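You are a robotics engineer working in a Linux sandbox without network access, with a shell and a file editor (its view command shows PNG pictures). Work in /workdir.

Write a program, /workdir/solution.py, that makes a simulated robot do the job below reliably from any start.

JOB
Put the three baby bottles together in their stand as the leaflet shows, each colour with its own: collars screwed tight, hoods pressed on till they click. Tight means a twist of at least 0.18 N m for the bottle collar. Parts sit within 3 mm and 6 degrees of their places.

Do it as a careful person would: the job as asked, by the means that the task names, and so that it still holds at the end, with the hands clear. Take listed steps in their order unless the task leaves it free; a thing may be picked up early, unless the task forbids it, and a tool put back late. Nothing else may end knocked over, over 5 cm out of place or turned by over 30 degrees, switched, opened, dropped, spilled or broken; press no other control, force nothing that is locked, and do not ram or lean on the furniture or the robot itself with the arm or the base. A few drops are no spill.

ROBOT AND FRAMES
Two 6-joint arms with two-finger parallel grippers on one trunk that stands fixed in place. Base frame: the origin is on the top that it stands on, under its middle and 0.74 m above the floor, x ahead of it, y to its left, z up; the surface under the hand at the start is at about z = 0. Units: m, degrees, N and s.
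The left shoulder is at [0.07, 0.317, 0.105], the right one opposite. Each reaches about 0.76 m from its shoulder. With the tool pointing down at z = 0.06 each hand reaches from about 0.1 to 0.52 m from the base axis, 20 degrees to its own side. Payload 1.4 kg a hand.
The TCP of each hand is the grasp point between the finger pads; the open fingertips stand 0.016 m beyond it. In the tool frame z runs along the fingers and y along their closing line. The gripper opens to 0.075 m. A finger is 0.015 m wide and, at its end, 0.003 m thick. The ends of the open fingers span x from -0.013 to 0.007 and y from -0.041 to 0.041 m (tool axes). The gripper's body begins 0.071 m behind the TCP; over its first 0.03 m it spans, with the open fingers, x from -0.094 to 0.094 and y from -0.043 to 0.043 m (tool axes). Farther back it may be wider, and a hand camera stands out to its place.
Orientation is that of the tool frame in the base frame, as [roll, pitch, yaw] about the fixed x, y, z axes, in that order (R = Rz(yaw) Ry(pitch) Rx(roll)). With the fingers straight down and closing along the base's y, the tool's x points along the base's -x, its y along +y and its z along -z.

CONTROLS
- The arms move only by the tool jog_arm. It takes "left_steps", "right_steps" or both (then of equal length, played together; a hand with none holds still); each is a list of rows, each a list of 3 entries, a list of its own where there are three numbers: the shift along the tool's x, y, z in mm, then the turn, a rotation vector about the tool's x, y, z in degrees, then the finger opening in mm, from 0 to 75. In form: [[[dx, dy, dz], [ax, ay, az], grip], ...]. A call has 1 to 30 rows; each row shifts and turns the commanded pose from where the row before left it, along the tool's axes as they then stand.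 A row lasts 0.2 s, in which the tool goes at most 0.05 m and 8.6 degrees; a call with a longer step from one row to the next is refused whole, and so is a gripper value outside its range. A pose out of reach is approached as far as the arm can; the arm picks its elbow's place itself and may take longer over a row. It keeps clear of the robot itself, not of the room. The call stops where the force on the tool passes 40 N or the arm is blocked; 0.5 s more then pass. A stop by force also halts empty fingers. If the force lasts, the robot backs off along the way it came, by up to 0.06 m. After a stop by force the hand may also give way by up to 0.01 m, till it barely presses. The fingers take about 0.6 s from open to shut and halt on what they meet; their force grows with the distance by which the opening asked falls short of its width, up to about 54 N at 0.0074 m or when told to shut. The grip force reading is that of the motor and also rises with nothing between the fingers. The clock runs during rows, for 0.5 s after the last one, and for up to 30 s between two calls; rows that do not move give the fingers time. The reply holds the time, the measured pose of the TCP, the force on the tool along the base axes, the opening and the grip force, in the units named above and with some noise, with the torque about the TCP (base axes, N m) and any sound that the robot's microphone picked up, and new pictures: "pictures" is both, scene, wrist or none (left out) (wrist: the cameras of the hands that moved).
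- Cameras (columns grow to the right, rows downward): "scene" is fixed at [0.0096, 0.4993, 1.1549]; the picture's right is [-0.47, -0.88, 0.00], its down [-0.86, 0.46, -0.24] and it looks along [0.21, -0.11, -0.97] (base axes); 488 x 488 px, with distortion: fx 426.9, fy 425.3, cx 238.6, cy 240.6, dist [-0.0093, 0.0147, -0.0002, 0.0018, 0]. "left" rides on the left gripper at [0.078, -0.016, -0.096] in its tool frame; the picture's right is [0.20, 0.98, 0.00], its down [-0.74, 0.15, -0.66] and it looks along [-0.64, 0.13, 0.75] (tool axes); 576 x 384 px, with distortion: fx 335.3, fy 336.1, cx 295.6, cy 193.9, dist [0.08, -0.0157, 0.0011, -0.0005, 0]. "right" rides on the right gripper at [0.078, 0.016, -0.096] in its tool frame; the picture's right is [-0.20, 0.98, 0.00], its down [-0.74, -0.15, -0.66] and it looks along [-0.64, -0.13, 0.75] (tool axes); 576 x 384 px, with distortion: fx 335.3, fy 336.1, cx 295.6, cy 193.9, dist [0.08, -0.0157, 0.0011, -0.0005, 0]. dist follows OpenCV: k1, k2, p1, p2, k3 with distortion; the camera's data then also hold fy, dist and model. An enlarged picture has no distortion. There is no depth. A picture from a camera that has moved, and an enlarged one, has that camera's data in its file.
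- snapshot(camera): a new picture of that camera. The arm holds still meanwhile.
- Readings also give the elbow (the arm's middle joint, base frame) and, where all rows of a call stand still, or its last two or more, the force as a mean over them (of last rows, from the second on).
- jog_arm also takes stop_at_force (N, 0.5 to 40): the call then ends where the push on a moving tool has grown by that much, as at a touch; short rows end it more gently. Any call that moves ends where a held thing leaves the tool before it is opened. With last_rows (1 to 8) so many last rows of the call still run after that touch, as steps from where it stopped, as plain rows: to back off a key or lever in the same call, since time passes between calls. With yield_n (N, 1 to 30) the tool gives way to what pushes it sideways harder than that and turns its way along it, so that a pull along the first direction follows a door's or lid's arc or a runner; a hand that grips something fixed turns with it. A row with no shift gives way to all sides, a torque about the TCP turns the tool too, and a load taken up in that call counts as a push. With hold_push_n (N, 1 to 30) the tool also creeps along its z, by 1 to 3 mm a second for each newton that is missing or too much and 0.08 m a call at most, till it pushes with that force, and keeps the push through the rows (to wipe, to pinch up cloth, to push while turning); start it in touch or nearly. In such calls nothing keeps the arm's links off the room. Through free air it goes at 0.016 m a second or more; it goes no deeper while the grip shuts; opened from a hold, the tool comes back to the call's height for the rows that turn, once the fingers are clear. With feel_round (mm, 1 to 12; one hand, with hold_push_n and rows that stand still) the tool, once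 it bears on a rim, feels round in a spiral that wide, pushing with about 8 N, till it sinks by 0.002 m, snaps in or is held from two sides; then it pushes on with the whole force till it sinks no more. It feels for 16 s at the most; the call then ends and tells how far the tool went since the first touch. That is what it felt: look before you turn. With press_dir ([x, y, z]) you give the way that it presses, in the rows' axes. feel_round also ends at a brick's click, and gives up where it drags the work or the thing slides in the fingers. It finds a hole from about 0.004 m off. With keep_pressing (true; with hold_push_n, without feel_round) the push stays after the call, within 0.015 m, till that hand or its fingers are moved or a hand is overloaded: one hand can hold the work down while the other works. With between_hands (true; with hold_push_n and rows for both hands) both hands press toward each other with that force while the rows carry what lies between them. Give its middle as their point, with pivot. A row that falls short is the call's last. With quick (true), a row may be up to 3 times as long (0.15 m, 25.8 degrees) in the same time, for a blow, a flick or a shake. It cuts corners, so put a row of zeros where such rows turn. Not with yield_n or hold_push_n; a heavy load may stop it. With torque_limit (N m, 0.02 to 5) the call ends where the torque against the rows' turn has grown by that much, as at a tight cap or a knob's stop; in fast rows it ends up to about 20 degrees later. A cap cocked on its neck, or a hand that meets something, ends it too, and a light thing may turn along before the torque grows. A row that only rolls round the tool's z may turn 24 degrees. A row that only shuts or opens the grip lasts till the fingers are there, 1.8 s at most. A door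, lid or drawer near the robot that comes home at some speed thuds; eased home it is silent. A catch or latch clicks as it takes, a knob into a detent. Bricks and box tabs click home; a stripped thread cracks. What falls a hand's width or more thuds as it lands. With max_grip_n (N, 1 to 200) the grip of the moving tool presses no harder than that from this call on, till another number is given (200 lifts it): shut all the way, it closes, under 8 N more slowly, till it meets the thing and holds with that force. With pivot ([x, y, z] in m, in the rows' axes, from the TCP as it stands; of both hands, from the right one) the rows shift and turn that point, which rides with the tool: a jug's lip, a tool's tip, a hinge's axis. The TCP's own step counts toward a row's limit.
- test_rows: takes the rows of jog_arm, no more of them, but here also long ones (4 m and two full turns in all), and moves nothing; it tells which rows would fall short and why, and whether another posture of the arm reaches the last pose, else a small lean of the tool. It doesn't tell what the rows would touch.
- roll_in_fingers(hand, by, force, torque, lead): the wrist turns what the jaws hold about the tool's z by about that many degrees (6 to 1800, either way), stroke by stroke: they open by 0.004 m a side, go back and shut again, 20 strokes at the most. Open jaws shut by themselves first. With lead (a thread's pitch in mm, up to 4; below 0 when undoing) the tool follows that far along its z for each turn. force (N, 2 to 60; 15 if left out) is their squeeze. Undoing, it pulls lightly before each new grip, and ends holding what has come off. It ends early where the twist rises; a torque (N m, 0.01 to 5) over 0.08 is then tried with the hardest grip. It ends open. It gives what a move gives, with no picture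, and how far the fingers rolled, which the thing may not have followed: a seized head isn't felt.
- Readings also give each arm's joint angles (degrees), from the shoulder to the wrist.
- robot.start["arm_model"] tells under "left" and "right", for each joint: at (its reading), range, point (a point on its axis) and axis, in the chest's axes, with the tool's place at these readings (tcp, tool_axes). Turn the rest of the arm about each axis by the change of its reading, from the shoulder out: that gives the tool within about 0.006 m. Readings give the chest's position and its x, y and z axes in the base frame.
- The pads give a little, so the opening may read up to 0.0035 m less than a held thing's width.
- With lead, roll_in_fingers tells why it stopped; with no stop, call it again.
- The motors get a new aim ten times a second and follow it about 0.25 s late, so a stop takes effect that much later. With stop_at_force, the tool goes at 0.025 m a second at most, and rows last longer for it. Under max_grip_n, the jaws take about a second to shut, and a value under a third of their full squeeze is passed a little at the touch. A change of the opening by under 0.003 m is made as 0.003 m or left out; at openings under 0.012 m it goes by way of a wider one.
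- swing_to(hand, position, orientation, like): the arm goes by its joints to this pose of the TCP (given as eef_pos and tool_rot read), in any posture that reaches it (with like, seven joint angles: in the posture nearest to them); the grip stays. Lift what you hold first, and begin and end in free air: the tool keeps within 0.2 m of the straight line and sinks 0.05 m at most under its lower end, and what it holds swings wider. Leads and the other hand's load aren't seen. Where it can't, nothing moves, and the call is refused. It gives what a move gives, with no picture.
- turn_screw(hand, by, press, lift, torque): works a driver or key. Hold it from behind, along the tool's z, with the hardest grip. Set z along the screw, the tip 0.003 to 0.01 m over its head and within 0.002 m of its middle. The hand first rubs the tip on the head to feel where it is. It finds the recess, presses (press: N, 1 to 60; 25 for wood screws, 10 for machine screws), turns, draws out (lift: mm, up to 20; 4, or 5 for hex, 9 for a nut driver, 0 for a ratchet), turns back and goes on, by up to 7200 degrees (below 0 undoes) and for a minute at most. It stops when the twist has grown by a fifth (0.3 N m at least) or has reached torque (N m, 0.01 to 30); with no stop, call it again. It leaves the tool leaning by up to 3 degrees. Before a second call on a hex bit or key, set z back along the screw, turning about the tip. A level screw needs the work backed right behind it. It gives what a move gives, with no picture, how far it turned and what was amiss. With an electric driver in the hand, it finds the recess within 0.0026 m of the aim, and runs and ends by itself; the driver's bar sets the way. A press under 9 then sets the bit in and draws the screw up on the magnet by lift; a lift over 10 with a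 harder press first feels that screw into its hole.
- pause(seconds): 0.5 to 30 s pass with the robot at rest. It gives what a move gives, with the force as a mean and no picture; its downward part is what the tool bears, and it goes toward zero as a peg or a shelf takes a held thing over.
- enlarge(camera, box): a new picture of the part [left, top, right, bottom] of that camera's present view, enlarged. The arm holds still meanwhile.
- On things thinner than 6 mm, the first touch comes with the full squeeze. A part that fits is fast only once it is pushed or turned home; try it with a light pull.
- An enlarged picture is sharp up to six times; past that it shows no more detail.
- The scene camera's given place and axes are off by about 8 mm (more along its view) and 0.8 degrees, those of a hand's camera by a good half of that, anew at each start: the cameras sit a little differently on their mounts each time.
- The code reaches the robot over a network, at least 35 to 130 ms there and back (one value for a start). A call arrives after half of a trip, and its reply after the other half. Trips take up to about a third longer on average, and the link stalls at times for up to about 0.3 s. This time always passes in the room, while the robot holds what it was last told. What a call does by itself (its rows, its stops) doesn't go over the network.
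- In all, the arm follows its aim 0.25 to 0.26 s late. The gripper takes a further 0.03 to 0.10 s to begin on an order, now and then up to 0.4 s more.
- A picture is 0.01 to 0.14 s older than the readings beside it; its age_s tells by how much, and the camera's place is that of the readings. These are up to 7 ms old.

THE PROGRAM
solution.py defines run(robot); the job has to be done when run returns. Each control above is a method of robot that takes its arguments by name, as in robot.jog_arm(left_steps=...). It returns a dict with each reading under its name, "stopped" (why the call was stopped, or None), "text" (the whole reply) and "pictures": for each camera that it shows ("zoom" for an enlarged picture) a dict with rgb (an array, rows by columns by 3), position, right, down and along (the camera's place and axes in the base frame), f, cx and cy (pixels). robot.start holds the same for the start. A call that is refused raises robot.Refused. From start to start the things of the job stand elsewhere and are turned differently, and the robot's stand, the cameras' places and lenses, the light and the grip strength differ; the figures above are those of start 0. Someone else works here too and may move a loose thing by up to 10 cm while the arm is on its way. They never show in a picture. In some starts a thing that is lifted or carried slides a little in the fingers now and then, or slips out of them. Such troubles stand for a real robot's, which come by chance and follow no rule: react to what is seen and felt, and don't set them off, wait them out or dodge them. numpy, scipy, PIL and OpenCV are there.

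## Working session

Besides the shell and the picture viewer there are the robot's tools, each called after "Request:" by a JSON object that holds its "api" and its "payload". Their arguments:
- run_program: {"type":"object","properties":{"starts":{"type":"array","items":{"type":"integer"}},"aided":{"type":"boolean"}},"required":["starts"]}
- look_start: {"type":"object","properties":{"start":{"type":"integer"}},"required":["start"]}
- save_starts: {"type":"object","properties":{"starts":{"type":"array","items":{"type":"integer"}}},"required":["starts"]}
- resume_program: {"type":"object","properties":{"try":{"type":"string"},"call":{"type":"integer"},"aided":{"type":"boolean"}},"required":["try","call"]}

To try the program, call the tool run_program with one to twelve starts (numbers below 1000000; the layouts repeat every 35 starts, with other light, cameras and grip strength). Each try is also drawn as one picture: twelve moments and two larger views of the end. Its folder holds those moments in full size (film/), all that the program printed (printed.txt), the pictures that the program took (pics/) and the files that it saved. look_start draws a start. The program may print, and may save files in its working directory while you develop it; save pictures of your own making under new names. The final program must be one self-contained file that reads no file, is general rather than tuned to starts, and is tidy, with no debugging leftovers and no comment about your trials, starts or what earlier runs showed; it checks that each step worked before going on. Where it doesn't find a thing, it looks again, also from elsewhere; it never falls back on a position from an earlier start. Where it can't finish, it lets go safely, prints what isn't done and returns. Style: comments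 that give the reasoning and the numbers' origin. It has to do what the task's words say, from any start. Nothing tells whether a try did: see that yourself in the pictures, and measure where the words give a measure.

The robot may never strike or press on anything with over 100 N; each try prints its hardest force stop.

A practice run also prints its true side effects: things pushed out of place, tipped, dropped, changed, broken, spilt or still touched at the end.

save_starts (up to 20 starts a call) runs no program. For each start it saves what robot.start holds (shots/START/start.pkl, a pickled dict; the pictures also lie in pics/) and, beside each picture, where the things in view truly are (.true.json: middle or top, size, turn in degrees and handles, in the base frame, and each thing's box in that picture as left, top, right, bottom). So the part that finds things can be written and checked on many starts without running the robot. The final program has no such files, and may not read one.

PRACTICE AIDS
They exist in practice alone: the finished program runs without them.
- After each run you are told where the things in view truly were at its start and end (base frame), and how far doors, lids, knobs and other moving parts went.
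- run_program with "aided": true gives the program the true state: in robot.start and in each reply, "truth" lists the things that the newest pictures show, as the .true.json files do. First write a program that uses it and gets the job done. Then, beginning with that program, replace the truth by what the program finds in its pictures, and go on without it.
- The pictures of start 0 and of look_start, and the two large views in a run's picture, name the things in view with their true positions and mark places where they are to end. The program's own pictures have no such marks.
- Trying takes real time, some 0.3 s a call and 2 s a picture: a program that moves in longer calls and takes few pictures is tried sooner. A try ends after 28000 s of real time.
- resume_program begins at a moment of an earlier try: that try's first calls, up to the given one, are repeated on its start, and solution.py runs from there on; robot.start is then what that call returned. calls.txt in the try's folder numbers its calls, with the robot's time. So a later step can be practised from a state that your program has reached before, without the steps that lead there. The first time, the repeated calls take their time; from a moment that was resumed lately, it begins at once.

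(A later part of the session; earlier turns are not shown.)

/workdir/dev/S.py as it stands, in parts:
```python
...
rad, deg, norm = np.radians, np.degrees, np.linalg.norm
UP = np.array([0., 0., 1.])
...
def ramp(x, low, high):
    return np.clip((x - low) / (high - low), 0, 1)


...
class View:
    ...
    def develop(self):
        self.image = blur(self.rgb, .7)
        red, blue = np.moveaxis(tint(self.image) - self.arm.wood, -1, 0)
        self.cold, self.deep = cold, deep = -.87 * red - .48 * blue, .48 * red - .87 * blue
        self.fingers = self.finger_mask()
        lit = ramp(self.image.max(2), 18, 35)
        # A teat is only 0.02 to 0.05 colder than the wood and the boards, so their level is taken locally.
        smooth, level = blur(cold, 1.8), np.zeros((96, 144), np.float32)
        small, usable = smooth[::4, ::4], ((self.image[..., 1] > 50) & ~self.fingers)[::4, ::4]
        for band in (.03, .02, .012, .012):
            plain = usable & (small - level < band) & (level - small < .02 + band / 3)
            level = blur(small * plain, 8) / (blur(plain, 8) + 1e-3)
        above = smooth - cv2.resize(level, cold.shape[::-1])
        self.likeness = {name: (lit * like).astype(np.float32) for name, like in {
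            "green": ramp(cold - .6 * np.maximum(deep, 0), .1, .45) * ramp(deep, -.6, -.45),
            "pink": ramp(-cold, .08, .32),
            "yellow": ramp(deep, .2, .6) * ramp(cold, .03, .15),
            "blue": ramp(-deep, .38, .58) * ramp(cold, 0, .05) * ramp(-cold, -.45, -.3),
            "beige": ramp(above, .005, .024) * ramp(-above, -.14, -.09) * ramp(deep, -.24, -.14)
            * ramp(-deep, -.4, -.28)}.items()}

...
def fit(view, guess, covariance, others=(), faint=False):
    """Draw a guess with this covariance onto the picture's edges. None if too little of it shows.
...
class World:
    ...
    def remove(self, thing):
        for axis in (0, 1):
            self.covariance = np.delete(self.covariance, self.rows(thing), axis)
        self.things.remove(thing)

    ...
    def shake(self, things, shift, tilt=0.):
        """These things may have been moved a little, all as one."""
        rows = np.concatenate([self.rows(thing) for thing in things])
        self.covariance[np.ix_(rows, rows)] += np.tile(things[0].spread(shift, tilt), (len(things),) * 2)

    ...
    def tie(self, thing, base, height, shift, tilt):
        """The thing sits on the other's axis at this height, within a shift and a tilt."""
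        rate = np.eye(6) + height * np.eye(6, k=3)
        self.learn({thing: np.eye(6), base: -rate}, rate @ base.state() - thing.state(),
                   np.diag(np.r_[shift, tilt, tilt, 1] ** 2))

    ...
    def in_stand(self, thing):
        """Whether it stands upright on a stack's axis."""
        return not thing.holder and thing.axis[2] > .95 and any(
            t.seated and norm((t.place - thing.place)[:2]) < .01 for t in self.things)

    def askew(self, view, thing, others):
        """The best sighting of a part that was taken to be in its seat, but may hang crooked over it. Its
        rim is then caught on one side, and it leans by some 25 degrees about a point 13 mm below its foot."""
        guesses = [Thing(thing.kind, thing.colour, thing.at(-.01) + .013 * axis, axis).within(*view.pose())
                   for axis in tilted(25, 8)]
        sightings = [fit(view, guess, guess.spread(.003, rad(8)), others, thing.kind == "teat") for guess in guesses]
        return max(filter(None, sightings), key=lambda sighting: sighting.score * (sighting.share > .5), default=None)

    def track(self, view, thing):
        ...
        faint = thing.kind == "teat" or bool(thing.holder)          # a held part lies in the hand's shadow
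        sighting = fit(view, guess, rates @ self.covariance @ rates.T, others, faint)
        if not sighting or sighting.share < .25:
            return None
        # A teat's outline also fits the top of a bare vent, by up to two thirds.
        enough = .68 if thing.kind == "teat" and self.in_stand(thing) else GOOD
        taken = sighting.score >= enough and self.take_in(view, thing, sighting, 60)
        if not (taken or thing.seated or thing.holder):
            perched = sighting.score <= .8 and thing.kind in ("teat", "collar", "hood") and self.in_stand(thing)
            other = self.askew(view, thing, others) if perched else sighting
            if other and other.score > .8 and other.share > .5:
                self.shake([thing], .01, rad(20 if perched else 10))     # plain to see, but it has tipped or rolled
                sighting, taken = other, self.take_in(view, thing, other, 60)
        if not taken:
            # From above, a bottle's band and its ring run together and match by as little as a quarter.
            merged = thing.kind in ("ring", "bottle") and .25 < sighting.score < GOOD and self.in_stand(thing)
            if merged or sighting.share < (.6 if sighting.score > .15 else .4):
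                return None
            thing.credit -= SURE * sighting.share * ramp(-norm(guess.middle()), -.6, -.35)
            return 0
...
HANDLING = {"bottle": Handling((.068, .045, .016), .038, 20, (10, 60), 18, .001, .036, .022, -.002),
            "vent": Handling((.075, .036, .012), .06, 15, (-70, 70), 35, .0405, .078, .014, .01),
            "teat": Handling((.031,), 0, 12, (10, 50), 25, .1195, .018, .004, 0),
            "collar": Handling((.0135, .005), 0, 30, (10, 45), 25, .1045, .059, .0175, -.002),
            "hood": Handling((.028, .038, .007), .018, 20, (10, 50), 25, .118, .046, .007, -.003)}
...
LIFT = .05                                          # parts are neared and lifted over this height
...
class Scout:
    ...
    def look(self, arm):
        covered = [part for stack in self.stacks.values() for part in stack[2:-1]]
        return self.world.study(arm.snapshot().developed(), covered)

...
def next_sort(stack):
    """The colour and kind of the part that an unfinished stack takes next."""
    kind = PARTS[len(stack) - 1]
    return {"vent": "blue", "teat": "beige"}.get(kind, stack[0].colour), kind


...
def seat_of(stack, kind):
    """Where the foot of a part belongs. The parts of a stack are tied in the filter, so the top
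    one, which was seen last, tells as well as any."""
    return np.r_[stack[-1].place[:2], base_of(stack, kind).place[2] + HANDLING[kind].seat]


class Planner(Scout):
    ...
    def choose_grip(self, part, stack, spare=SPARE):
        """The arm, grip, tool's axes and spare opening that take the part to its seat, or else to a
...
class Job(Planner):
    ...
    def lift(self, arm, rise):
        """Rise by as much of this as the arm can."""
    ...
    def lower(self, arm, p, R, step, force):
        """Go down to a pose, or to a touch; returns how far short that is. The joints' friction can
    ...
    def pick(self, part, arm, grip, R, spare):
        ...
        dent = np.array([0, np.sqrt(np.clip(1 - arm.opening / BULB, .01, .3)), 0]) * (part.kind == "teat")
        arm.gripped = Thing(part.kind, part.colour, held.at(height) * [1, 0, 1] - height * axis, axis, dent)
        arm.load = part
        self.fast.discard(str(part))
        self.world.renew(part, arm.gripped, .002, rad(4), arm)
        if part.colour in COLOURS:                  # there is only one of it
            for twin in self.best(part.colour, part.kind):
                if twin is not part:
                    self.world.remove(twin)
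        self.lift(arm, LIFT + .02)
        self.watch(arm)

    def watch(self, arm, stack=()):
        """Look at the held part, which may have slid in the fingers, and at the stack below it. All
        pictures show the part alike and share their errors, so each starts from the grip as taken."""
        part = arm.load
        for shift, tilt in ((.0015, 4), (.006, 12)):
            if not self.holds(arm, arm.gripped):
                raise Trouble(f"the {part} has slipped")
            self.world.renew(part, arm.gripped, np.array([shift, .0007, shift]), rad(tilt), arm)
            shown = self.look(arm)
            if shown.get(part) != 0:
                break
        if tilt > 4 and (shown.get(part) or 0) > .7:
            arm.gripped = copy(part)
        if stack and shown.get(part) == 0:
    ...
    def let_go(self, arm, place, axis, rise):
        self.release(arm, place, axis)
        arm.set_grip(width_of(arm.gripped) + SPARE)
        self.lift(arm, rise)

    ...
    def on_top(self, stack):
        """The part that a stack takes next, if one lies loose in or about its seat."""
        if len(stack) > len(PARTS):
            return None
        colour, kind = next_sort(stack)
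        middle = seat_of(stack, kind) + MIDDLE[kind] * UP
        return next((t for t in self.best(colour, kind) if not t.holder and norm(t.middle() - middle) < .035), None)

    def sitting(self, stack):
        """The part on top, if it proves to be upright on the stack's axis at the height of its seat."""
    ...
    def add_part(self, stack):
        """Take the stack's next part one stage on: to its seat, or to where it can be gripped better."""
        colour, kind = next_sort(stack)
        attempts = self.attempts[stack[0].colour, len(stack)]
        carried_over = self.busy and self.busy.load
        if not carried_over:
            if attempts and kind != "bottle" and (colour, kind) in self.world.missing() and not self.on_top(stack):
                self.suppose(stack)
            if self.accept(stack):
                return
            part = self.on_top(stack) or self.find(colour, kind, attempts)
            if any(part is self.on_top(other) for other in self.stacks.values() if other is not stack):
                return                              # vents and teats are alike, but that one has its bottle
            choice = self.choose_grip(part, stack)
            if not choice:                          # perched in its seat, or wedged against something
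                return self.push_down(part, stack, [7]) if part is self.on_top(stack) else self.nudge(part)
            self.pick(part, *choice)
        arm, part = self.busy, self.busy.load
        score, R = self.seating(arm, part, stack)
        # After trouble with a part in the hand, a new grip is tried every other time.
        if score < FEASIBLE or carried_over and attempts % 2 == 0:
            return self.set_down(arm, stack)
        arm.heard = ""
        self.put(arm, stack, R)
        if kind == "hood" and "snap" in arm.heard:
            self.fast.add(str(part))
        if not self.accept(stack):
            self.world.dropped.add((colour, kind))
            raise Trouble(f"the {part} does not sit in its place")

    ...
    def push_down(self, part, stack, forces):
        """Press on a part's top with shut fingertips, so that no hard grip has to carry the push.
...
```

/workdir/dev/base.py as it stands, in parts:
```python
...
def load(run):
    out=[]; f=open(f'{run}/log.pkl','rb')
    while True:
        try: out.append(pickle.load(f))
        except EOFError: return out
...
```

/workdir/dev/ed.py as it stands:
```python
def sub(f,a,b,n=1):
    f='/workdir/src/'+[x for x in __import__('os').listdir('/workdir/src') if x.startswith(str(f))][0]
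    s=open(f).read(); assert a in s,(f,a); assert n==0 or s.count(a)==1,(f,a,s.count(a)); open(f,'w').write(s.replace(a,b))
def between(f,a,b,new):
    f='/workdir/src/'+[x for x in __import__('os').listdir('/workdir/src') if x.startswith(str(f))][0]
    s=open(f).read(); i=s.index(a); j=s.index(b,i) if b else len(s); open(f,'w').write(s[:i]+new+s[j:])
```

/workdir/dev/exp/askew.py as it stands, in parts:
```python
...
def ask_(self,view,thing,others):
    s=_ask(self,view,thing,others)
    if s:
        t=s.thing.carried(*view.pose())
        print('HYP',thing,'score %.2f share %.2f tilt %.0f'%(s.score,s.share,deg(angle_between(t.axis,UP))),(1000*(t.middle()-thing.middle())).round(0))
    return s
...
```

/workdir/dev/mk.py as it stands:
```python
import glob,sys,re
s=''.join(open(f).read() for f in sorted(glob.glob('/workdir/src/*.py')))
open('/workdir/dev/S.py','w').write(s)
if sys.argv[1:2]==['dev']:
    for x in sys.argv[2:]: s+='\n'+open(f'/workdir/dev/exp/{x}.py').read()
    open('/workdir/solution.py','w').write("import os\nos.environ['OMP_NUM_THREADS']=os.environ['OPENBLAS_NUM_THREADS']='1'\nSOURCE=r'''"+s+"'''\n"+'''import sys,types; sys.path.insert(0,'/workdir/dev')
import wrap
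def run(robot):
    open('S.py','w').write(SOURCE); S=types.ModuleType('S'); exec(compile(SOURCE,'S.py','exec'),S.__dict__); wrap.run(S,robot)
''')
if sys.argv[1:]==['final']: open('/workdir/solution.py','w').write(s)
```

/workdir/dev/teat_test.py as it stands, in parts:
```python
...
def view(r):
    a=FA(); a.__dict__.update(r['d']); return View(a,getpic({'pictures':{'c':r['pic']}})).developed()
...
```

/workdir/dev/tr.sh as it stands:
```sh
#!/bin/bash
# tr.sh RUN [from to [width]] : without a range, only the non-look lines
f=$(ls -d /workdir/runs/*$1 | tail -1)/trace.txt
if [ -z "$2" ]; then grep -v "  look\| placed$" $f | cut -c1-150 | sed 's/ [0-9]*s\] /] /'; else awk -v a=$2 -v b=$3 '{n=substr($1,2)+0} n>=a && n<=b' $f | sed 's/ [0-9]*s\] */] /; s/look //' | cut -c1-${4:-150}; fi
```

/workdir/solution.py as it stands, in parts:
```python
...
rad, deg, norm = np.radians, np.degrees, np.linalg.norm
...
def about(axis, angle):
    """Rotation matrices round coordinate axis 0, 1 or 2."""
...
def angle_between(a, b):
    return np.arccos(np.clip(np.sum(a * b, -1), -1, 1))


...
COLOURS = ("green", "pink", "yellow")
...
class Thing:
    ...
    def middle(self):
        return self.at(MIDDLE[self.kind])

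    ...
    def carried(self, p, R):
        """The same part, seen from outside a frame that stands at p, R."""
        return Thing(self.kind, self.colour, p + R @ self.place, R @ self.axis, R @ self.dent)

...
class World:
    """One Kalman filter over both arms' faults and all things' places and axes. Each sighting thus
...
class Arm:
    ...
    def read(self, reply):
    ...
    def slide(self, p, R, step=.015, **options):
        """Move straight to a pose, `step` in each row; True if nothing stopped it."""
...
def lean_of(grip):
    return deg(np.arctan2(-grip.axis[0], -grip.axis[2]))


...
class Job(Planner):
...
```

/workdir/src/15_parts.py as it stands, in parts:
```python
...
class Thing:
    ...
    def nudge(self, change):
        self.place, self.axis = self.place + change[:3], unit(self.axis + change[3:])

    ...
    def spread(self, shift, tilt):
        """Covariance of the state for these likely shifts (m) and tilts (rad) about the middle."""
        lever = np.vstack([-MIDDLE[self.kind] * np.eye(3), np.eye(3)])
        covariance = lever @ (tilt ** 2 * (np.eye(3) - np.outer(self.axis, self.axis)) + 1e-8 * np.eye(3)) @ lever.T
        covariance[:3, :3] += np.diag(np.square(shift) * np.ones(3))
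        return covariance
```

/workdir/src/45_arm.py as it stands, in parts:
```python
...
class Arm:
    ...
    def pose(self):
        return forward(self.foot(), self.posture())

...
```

```bash
cd /workdir && sh dev/tr.sh 060_start60 455 520 200; python3 dev/lk.py 060_start60 478 481 484 487 490 493 497 -n 4
```

```text
[456] r  inspect<sitting gr76/6 yr80/3 pr66/3 gc81/10 e(-0.1,-2.8,-0.7) t22/20 pc80/3 yc83/6 gb44/10? yb66/6 bt82/4
[456] sits False [2.99 2.77 6.22] tilt 21.5
[456] grip green collar [ 0.32 -0.09  0.13] axis [0.21 0.3  0.93] left lean -10 h 13 q [-57.  29.  66.  74.  10. 105.] 10.2s
[460] l  check<pick ph94/10 gc77/9 e(-0.0,-2.7,-0.8) t22/20 pc78/9 gb68/7 pb61/5 bt86/4 e(0.3,-3.0,-0.4) t1/0 bt50/5?
[463] l  check<pick gr89/3 ph94/10 gc67/8 e(-0.0,-2.7,-0.8) t22/20 pc76/8 gb65/10 bt84/6 e(0.3,-3.1,-0.5) t1/0 bt50/3?
[467] l  watch<pick gc*82/9 e(2.2,-2.0,-0.4) t21/20 ph94/10 pc83/4 gb61/9 bt91/5 e(1.3,-0.3,-0.5) t1/0
[467] set_down green collar
[469] l  watch<set_down gc*89/9 e(-2.8,-3.3,0.3) t2/2 gr80/3 yr83/6 yb87/5
[471] let_go off [0.   0.   0.11] F [0.3 0.1 5.1] 
[474] l  set_down yr89/5 gc79/10 e(-4.0,-3.6,0.4) t1/0 yb88/3
[475] l  sitting<accept yr89/5 gc80/10 yb89/3
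[478] r  inspect<sitting gr63/5 yr70/4 pr52/6 pc66/9 e(1.1,-4.6,1.7) t14/18 yc74/7 gb42/5? pb57/9 yb43/6? bt81/10 e(1.2,-0.5,-0.5) t1/0 bt50/4?
[480] r  inspect<sitting gr86/3 yr68/6 pr66/4 pc76/9 e(1.0,-4.4,1.7) t14/18 yc74/3 gc82/10 yb32/10?
[480] sits False [-0.79 -2.8   3.82] tilt 14.1
[480] grip pink collar [ 0.24 -0.13  0.13] axis [-0.07 -0.24  0.97] right lean -5 h 14 q [ 47.  -6. 107.  70.  -3. -37.] 10.7s
[483] r  check<pick gr67/4 yr76/3 pc64/8 e(0.8,-4.3,1.8) t14/18 yc86/7 gc87/10 gb68/10 yb69/7 bt71/6 bt63/4? e(3.6,3.1,-0.9) t1/10
[486] r  check<pick gr85/5 yr72/3 pr60/3 pc70/8 e(0.8,-4.3,1.8) t15/18 yc88/4 gc89/4 gb75/7 pb62/10 yb77/6 bt62/6? e(3.8,3.4,-0.9) t1/10
[490] r  watch<pick pc*51/9 e(1.8,-5.0,1.2) t16/0 gr62/5 yr73/3 yc85/9 gc0/3? gb59/10 pb2/3? yb68/7 bt69/8 bt34/6?
[490] set_down pink collar
[492] r  watch<set_down pc*23/9! e(1.5,5.2,-6.3) t9/41
[493] r  watch<set_down pc*25/10! e(1.5,5.2,-6.3) t9/41
[498] let_go off [0.   0.   2.02] F [ 0.8 -4.1  4.6] stopped in row 4 (right hand): the force on the to
[501] r  set_down pc26/10! +pink bottle[ 0.12 -0.57  0.03] +pink bottle[ 0.13 -0.61  0.03] -pink collar
[504] l  inspect<find yr86/6 yc79/8 gc88/10 gb86/6 yb81/10 bt88/10
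[504] grip green collar [0.33 0.06 0.01] axis [ 0.01 -0.01  1.  ] left lean 25 h 14 q [-41.   9. 121.  26.  -0.  -0.] 0.4s
[506] l  check<pick gr90/6 yr88/5 yc84/6 gc86/7 e(-3.6,-3.1,0.0) t1/0 gb96/8 yb95/6
[509] l  check<pick gr91/3 yr80/4 gc80/10 e(-3.5,-3.0,-0.2) t1/0 yb92/3
[513] l  watch<pick gc*87/8 e(-3.3,-1.6,-0.2) t1/1 gr88/6 yr92/3 yc91/4 gb94/9 yb86/4 bt87/3 e(1.0,-1.2,-0.5) t1/0
[513] put green collar lean 26 open 0.0507 q [-56.  27.  72.  55.   2.   5.]
[515] l  watch<line_up gc*88/8 e(0.7,-2.1,1.0) t1/2 ph93/10 yc84/8 bt85/8 e(0.9,-1.3,-0.5) t1/0 bt14/4?
[519] l  watch<line_up gc*89/8 e(1.0,-2.5,2.1) t0/1 ph95/9 yc84/9 yb78/6 bt88/7 e(0.9,-1.5,-0.5) t1/0 bt20/8!
```

View /workdir/v/a.png

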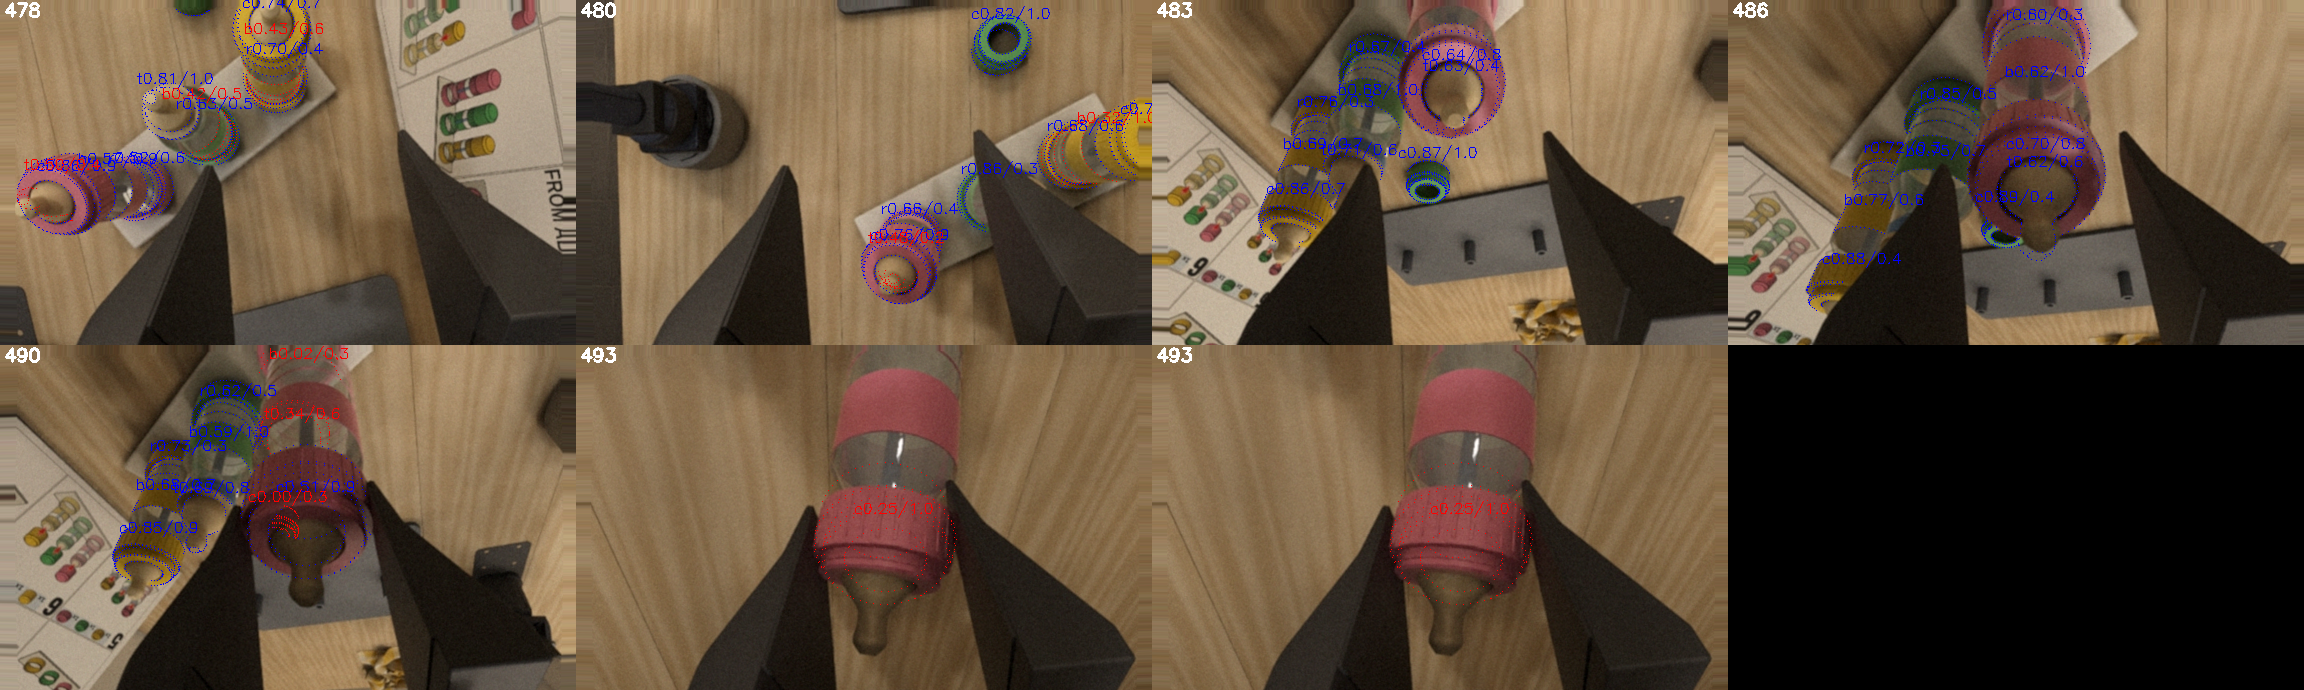

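```bash
cd /workdir && cp -r src old/src_ctx17_start && python3 - <<'E'
import sys; sys.path.insert(0,'dev')
from ed import *
sub('20','''        self.likeness = {name:''','''        # A sheen takes most of the depth out of yellow plastic, but leaves it 0.25 colder than the wood.
        sheen = ramp(self.image.max(2), 150, 220) * ramp(cold, .1, .22) * ramp(-cold, -.5, -.35)
        self.likeness = {name:''')
sub('20','''"yellow": ramp(deep, .2, .6) * ramp(cold, .03, .15),''','''"yellow": ramp(deep + .25 * sheen, .2, .6) * ramp(cold, .03, .15),''')
sub('30','''        sightings = [fit(view, guess, guess.spread(.003, rad(8)), others, thing.kind == "teat") for guess in guesses]''','''        sightings = [fit(view, guess, guess.spread(.003, rad(8)), others) for guess in guesses]''')
sub('30','''            perched = sighting.score <= .8 and thing.kind in ("teat", "collar", "hood") and self.in_stand(thing)
            other = self.askew(view, thing, others) if perched else sighting
            if other and other.score > .8 and other.share > .5:
''','''            perched = sighting.score <= .8 and thing.kind in ("collar", "hood") and self.in_stand(thing)
            other = self.askew(view, thing, others) if perched else sighting
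            # Against the parts of its own colour below it, a crooked one matches by as little as two thirds.
            if other and other.score > (.66 if perched else .8) and other.share > .5:
''')
sub('60','''                    self.world.remove(twin)
        self.lift(arm, LIFT + .02)
        self.watch(arm)
''','''                    self.world.remove(twin)

    def has_caught(self, arm, stack):
        """Whether a collar or hood that was gripped over its seat has taken hold there, so that the bottle
        comes up with it. This trial lift stays within the ring's depth of 22 mm. If so, it is put back."""
        (p, R), (ring, bottle, *_) = arm.pose(), stack
        self.lift(arm, .015)
        self.world.shake(stack[1:], .008 * UP)
        self.look(arm)
        risen = bottle.place[2] - ring.place[2] > .007
        self.world.shake(stack[1:], .02 * UP)
        self.world.tie(bottle, ring, HANDLING["bottle"].seat, [.01, .01, .0004], rad(10))
        if risen:
            self.lower(arm, p - .002 * UP, R, .004, 8)
            self.let_go(arm, seat_of(stack, arm.load.kind), UP, LIFT + .015)
        return risen
''')
sub('60','''            choice = self.choose_grip(part, stack)
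            if not choice:                          # perched in its seat, or wedged against something
                return self.push_down(part, stack, [7]) if part is self.on_top(stack) else self.nudge(part)
            self.pick(part, *choice)
''','''            perched, choice = part is self.on_top(stack), self.choose_grip(part, stack)
            if not choice:                          # caught in its seat, or wedged against something
                return self.push_down(part, stack, [7]) if perched else self.nudge(part)
            self.pick(part, *choice)
            if perched and kind in ("collar", "hood") and self.has_caught(self.busy, stack):
                return
            self.lift(self.busy, LIFT + .02)
            self.watch(self.busy)
''')
E
cat src/15_parts.py; cat dev/exp/deny.py; cat src/45_arm.py
```

```text
# ------------------------------------------------------------------------------ the parts
# Every part is a solid of revolution. OUTLINE: (radius, height) in mm up its opaque skin,
# measured on enlarged pictures. BULK: cylinders (radius, from, to) in mm that enclose it.
# A part's place is the middle of its foot, its axis points to its top.

OUTLINE = {
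    "bottle": [(26, 54.7), (26, 82.6)],              # the rest of it is clear plastic
    "vent": [(0, 0), (3, 0), (4, 1), (4, 47.3), (15, 66.8), (15, 71), (18.4, 71), (18.4, 79.3),
             (8.6, 79.3), (8.6, 83), (0, 83)],
    "teat": [(0, 0), (18.5, 0), (18.5, 2.5), (13.8, 2.5), (13.8, 10.2), (12.9, 13), (6.4, 20.6),
             (5.2, 24), (6.2, 31.5), (5.6, 33.8), (3, 36.6), (0, 37)],
    "collar": [(20, 0), (25.4, 0), (26.1, 1.2), (26.1, 18.8), (25.5, 19.4), (22.3, 19.4), (22.5, 25.7),
               (21.6, 26.7), (14.5, 26.7), (14.5, 24.7), (20, 24.7), (20, 0)],
    "hood": [(0, 45), (23, 45), (23, 0), (25.8, 0), (25.8, 40.7), (19.8, 46.6), (0, 46.6)],
    "ring": [(26.5, 0), (31, 0), (31, 23), (27.7, 23), (26.5, 21.4), (26.5, 0)]}
# A bottle's clear wall pales what lies behind it, so it counts as hiding that.
COVER = {**OUTLINE, "bottle": [(0, 0), (25.5, 0), (26, 85), (18.5, 98), (18.5, 110), (0, 110)]}
PRINTED = {"bottle": [(25.75, 15.4), (25.75, 27.8), (25.75, 40.2)]}       # the measuring lines
BULK = {"bottle": [(26, 0, 92), (19, 92, 110)], "vent": [(4.5, 0, 50), (11, 50, 61), (18.5, 61, 83)],
        "teat": [(18.5, 0, 2.5), (14, 0, 17), (6.5, 17, 37)], "collar": [(26.1, 0, 27)],
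        "hood": [(26, 0, 47)], "ring": [(31, -8, 23)]}
MIDDLE = {"bottle": .0687, "vent": .062, "teat": .01, "collar": .013, "hood": .023, "ring": .012}    # of what shows
LYING = {"vent": 78, "teat": 113}                   # tilt of those that rest on their flange and their tip
COLOURS = ("green", "pink", "yellow")
KINDS = {"pink": ("ring", "bottle", "collar", "hood"), "green": ("ring", "bottle", "collar", "hood"),
         "yellow": ("ring", "bottle", "collar", "hood"), "blue": ("vent",), "beige": ("teat",)}
PEG_TOP, PEG_RADIUS, PEG_PITCH = .044, .0085, .105  # the three drying pegs on one of the boards
BOARD = .008                                        # thickness of the boards and the stand's plate


class Thing:
    """A part in some frame: the base's, a camera's, or the tool's if an arm is its holder."""

    def __init__(self, kind, colour, place, axis, dent=0 * UP):
        self.kind, self.colour, self.place, self.axis = kind, colour, place, axis
        self.dent = dent                            # a grip flattens rubber along this, by its length squared
        self.holder, self.seated = None, False
        self.credit = 0                             # grows with each sighting, drops with each miss
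        self.best = 0                               # its best score in any picture
        self.sense = 0                              # evidence that it is this way round
        self.rested = False                         # whether the filter knows that it touches the table

    def __str__(self):
        return f"{self.colour} {self.kind}"

    def at(self, height):
        return self.place + height * self.axis

    def middle(self):
        return self.at(MIDDLE[self.kind])

    def axes(self):
        return (np.eye(3) - np.outer(self.dent, self.dent)) @ frame(self.axis)

    def state(self):
        return np.r_[self.place, self.axis]

    def nudge(self, change):
        self.place, self.axis = self.place + change[:3], unit(self.axis + change[3:])

    def carried(self, p, R):
        """The same part, seen from outside a frame that stands at p, R."""
        return Thing(self.kind, self.colour, p + R @ self.place, R @ self.axis, R @ self.dent)

    def within(self, p, R):
        return self.carried(-R.T @ p, R.T)

    def reversed(self):
        return Thing(self.kind, self.colour, self.at(2 * MIDDLE[self.kind]), -self.axis)

    def lowest(self):
        """Radius and height of the rim that comes nearest the table, and that rim's lowest z."""
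        r, h = np.array(COVER[self.kind]).T / 1000
        z = self.place[2] + h * self.axis[2] - r * np.hypot(*self.axis[:2])
        return r[z.argmin()], h[z.argmin()], z.min()

    def highest(self):
        return -Thing(self.kind, self.colour, -self.place, -self.axis).lowest()[2]

    def spread(self, shift, tilt):
        """Covariance of the state for these likely shifts (m) and tilts (rad) about the middle."""
        lever = np.vstack([-MIDDLE[self.kind] * np.eye(3), np.eye(3)])
        covariance = lever @ (tilt ** 2 * (np.eye(3) - np.outer(self.axis, self.axis)) + 1e-8 * np.eye(3)) @ lever.T
        covariance[:3, :3] += np.diag(np.square(shift) * np.ones(3))
        return covariance
# one vent and one teat are forgotten just after they were put in; one loose vent and one loose teat are forgotten too
_put=Job.put; _acc=Job.accept; _add=Job.add_part; _sup=Job.suppose; _rng=np.random.default_rng(); _n=Counter()
_deny={k:int(_rng.integers(1,4)) for k in ('vent','teat')}; _blank={k:int(_rng.integers(1,4)) for k in ('vent','teat')}
def put_(self,arm,stack,R):
    _n[arm.load.kind]+=1; _n['fresh']=1
    return _put(self,arm,stack,R)
def acc_(self,stack):
    k=next_sort(stack)[1]
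    if _n.pop('fresh',0) and not self.busy.load and _deny.get(k)==_n[k] and self.on_top(stack):
        print('DENY',k,'forgotten'); self.world.remove(self.on_top(stack)); _deny[k]=0
        return False
    return _acc(self,stack)
def add_(self,stack):
    c,k=next_sort(stack)
    if k in _blank and not (self.busy and self.busy.load) and not self.attempts[stack[0].colour,len(stack)]:
        _n['add',k]+=1
        if _n['add',k]==_blank[k] and self.best(c,k):
            print('BLANK',k); self.world.lose(self.best(c,k)[-1]); raise Trouble('pretended')
    return _add(self,stack)
def sup_(self,stack):
    _sup(self,stack); t=self.on_top(stack)
    print('SUPPOSE',next_sort(stack),stack[0].colour,'->',t and (round(t.best,2),round(t.credit,2)))
Job.put=put_; Job.accept=acc_; Job.add_part=add_; Job.suppose=sup_
_os=Job.open_steps
def _open(self):
    s=_os(self)
    return [] if self.arms[0].robot.n>1500 else [x for x in s if x[0]<4]
Job.open_steps=_open


# ------------------------------------------------------------------------------ driving an arm

# Measured on the joints: their stiffness (N m/rad), how far friction makes each trail its aim
# (a little under the mean, so as never to overdo it), and the most that it is off in free air.
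STIFFNESS = np.array([350, 350, 350, 20, 12, 10])
FRICTION = rad([.03, .13, .1, .42, .36, .44])
SLOP = rad([.7, .8, 1, 1.4, 1, 1.1])


class Arm:
    """One arm. Poses and postures are the true ones, that is the readings put right by `faults`."""

    def __init__(self, robot, side):
        self.robot, self.side = robot, side
        self.faults = np.zeros(len(FAULT_SPREAD))
        self.faults[PLAY] = USUAL_PLAY
        self.slack = np.zeros(6)                    # which flank of its play each joint rests on
        self.drag = np.zeros(6)                     # which way its motor pulls against friction
        self.grip, self.heard, self.halt, self.wood = OPEN, "", None, None
        self.load, self.gripped = None, None        # the held part, and its pose when it was gripped
        self.goal, self.shunned = None, []          # the posture that it works at, and those that led to trouble
        self.barred = []                            # postures at which its guard or a collision has stopped it
        self.read(robot.start)
        self.aim = self.motors.copy()               # the posture that the motors were last given
        p, R = forward(BASE[side], self.motors)
        place, axes = camera_pose(robot.start["pictures"][side])
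        self.mount = R.T @ (place - p), R.T @ axes

    def read(self, reply):
        self.reply = reply
        self.heard += str(reply.get("heard") or "")
        j = self.reading("joint angles")
        self.motors = rad([j[0], j[1], j[3], j[4], j[5] - 90, j[6]])
        if self.side == "left":
            self.motors *= [-1, 1, 1, 1, -1, -1]
        # The pose is given more finely than the joint angles are.
        fine = inverse(BASE[self.side], self.reading("eef_pos"),
                       Rotation.from_euler("xyz", rad(self.reading("tool_rot"))).as_matrix())
        if abs(fine - self.motors).max() < .003:
            self.motors = fine
        self.opening = float(self.reading("opening"))

    def reading(self, name):
        return np.array(self.reply[f"{self.side}_{name}"])

    def posture(self):
        return self.motors + joint_error(self.motors, self.slack, self.faults)

    def foot(self, faults=None):
        return BASE[self.side] + (self.faults if faults is None else faults)[..., FOOT]

    def pose(self):
        return forward(self.foot(), self.posture())

    def camera(self, faults=None):
        """The camera's true place and axes on the tool."""
        faults = self.faults if faults is None else faults
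        return self.mount[0] + faults[..., MOUNT_SHIFT], turn(faults[..., MOUNT_TURN]) @ self.mount[1]

    def snapshot(self):
        return View(self, self.robot.snapshot(camera=self.side)["pictures"][self.side])

    def motors_for(self, q):
        return q - joint_error(q - self.faults[OFFSET], 0, self.faults)

    def leeway(self, q):
        """How far (rad) each posture of a stack is from the ends of the joints; -1 if there is none."""
        m = q - self.faults[OFFSET]
        room = np.minimum(m - LOWEST[self.side], HIGHEST[self.side] - m)
        room[..., 2] = np.minimum(room[..., 2], m[..., 2] - FOREARM_BEND - rad(12))     # arm stretched
        return np.nan_to_num(room.min(-1), nan=-1)

    def bars(self, q):
        """Which postures of a stack are near one at which it has been stopped."""
        return (norm(q[..., None, :] - np.reshape(self.barred, (-1, 6)), axis=-1) < .3).any(-1)

    def balls(self):
        return hand_balls(self.side, max(self.opening, self.grip), self.load)

    def play(self, aims, rest=2, **options):
        """Send the motors through these postures; True if nothing stopped them."""
        way, before = [self.aim], self.motors
        for aim in aims:
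            if np.isnan(aim).any():
                raise Trouble(f"the {self.side} arm does not reach")
            way += list(steps_between(way[-1], aim, .048, rad(8.3)))
        way = np.array(way + rest * way[-1:])
        p, R = forward(0, way)
        back = R[:-1].swapaxes(1, 2)
        rows = [[shift.tolist(), angle.tolist(), 1000 * self.grip] for shift, angle in
                zip(1000 * apply(back, np.diff(p, axis=0)), deg(turn_of(back @ R[1:])))]
        for first in range(0, len(rows), 30):
            try:
                self.read(self.robot.jog_arm(**{f"{self.side}_steps": rows[first:first + 30]}, **options))
            except self.robot.Refused as refusal:
                self.aim = way[first]
                raise Trouble(f"the robot refused a move: {refusal}")
            self.halt = self.reply["stopped"] or "out of reach" * ("out of reach" in self.reply["text"])
            if self.halt:
                break
        if "row's line" in self.halt:               # after a touch the aim stays on the way, else it is the posture
            way = np.linspace(way[:-1], way[1:], 16, axis=1).reshape(-1, 6)
            way = way[:1 + norm(forward(0, way)[0] - forward(0, self.motors)[0], axis=1).argmin()]
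        elif self.halt:
            way = self.motors[None]
        for step in np.diff(way, axis=0):
            self.drag = np.clip(self.drag + step / FRICTION, -1, 1)
        self.aim, self.drag = way[-1], self.drag * (len(way) > 1)
        # A joint rests on the flank that its last sizeable move pushed it to.
        way = np.array([before, *way[1:]])
        for j in range(6):
            far = np.nonzero(abs(way[:, j] - self.motors[j]) > SLOP[j])[0]
            moved = self.motors[j] - way[far[-1] if len(far) else 0, j]
            self.slack[j] = np.clip(self.slack[j] - moved / rad(.12), -1, 1)
        return not self.halt

    def expect(self, through):
        if not through:
            raise Trouble(f"the {self.side} arm was {self.halt}")

    def follow(self, corners):
        """Go through true postures in free air, each joint straight from one to the next."""
        aims = [self.aim]
        for q in corners:
            aims += list(steps_between(aims[-1], self.motors_for(q), .046, rad(8)))
        # Half steps at both ends keep the start and the stop soft.
        if len(aims) > 3:
            aims = [aims[0], .6 * aims[0] + .4 * aims[1], *aims[1:-1], .3 * aims[-2] + .7 * aims[-1], aims[-1]]
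        self.expect(self.play(aims[1:]))
        self.rebase()

    def rebase(self):
        """Rows are steps from an aim that no reading tells, and a stop blurs it. In free air it leads
        the motors by about their friction, so the idea of it is drawn that way."""
        self.aim = self.aim - .6 * (self.aim - self.motors - FRICTION * self.drag)

    def slide(self, p, R, step=.015, **options):
        """Move straight to a pose, `step` in each row; True if nothing stopped it."""
        now, (p0, R0) = self.posture(), self.pose()
        w = turn_of(R @ R0.T)
        t = np.linspace(0, 1, int(max(norm(p - p0) / step, norm(w) / min(6 * step, .12))) + 2)[1:, None]
        q = inverse(self.foot(), p0 + t * (p - p0), turn(t * w) @ R0)
        if self.leeway(q).min() < -.02:
            raise Trouble(f"the {self.side} arm does not reach")
        # The motors' lag behind their aim is carried along, or the tool would swerve by as much,
        # and a joint that turns back first has to cross its friction and its play.
        lag, sense = self.aim - self.motors_for(now), np.sign(np.diff(q, axis=0, prepend=now[None]))
        crossing = FRICTION * (sense - self.drag) + self.faults[PLAY] * (sense + self.slack)
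        lag = lag + t * (np.clip(lag, -SLOP, SLOP) - lag) + crossing * ramp(abs(q - now), rad(.03), rad(.15))
        return self.play(self.motors_for(q) + lag, **options)

    def settle(self, p, R, within=.0009, tries=4):
        """Slide to a pose again and again, till the readings say that the tool is there. Every move
        lands some 0.4 mm off at random, so the height, which matters least, is judged mildly."""
        for _ in range(tries):
            now, R_now = self.pose()
            if norm((now - p) * [1, 1, .4]) < within and norm(turn_of(R_now.T @ R)) < 20 * within:
                break
            self.expect(self.slide(p, R, .012, rest=1))

    def yielding(self, q, point, force):
        """How far the joints give in these postures while a point on the tool pushes down. Aiming
        beyond by just that makes the push upright; a deeper aim alone would push along the hand."""
        p, R = forward(self.foot(), q)
        return -force * jacobian(self.foot(), q, p + R @ point)[..., 2] / STIFFNESS

    def set_grip(self, opening, force=200):
        """The jaws may begin late and overshoot on rubber, so this waits till they stand still."""
        self.grip = opening
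        self.play([], max_grip_n=force)
        for _ in range(3):
            before = self.opening
            if opening > .02 and abs(before - opening) < .002:
                break
            self.play([], rest=1)
            if abs(before - self.opening) < .0005:
                break
```

```bash
cd /workdir && cat > dev/exp/doubt.py <<'E'
# one collar and one hood that sit well are doubted; others are let go off their seats' middle on purpose
_put=Job.put; _rng=np.random.default_rng(); _n=Counter(); _ask=World.askew; _sup=Job.suppose; _acc=Job.accept; _hc=Job.has_caught
_order=list(_rng.permutation(COLOURS))
_doubt={('collar',_order[0]):1,('hood',_order[1]):1}
_times={('collar',_order[1]):1,('collar',_order[2]):int(_rng.integers(2)),('hood',_order[0]):1,('hood',_order[2]):1}
_deny=Counter()
def put_(self,arm,stack,R):
    key=arm.load.kind,stack[0].colour
    if _doubt.pop(key,0):
        part=arm.load; _put(self,arm,stack,R); _deny[key]=2
        if key[0]=='hood' and _rng.random()<.6: self.push_down(part,stack,(7,13,19,25,30)); print('PRECLICK',str(part) in self.fast)
        print('DOUBT',key); return
    if _n[key]>=_times.get(key,0): return _put(self,arm,stack,R)
    def low(arm,p,R,step,force):
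        _n[key]+=1
        d=about(2,_rng.uniform(0,6.3))[:,0]*_rng.uniform(*{'collar':(.003,.006),'hood':(.005,.009)}[key[0]])
        print('ASKEW',key,(d*1000).round(1))
        arm.slide(arm.pose()[0]+d,R,.004)
        Job.lower(self,arm,p+d+(.004 if key[0]!='collar' else .014)*UP,R,step,4)
        return 0
    self.lower=low
    try: return _put(self,arm,stack,R)
    finally: del self.lower
def acc_(self,stack):
    key=next_sort(stack)[1],stack[0].colour
    if _deny[key]>0:
        _deny[key]-=1; self.on_top(stack) and self.sitting(stack); return False
    return _acc(self,stack)
def hc_(self,arm,stack):
    tie=self.world.tie; z0=arm.pose()[0][2]
    def tie_(b,r,*a):
        tr=[x for x in arm.reply.get('truth',[]) if x['name'].endswith('bottle') and norm(np.array(x['centre'][:2])-b.place[:2])<.03]
        print('CAUGHT?',arm.load,'lean',round(lean_of(arm.load)),'lift %.1f bottle %.1f'%(1000*(arm.pose()[0][2]-z0),1000*(b.place[2]-r.place[2]-.001)),'true',[round(1000*x['centre'][2]-64,1) for x in tr]); return tie(b,r,*a)
    self.world.tie=tie_
    try: return _hc(self,arm,stack)
    finally: del self.world.tie
def ask_(self,view,thing,others):
    s=_ask(self,view,thing,others)
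    if s:
        t=s.thing.carried(*view.pose())
        print('HYP',thing,'score %.2f share %.2f tilt %.0f'%(s.score,s.share,deg(angle_between(t.axis,UP))),(1000*(t.middle()-thing.middle())).round(0))
    return s
def sup_(self,stack):
    _sup(self,stack); t=self.on_top(stack)
    print('SUPPOSE',next_sort(stack),stack[0].colour,'->',t and '%.2f'%t.best)
Job.put=put_; World.askew=ask_; Job.suppose=sup_; Job.accept=acc_; Job.has_caught=hc_
_os=Job.open_steps
def _open(self):
    s=_os(self)
    return [] if self.arms[0].robot.n>1500 else s
Job.open_steps=_open
E
python3 dev/mk.py dev doubt && python3 -c "
import ast,re
s=open('solution.py').read(); ast.parse(s); src=s.split(\"r'''\")[1].split(\"'''\")[0]; exec(compile(src,'S','exec'),{}); print('ok')"
```

```text
ok
```

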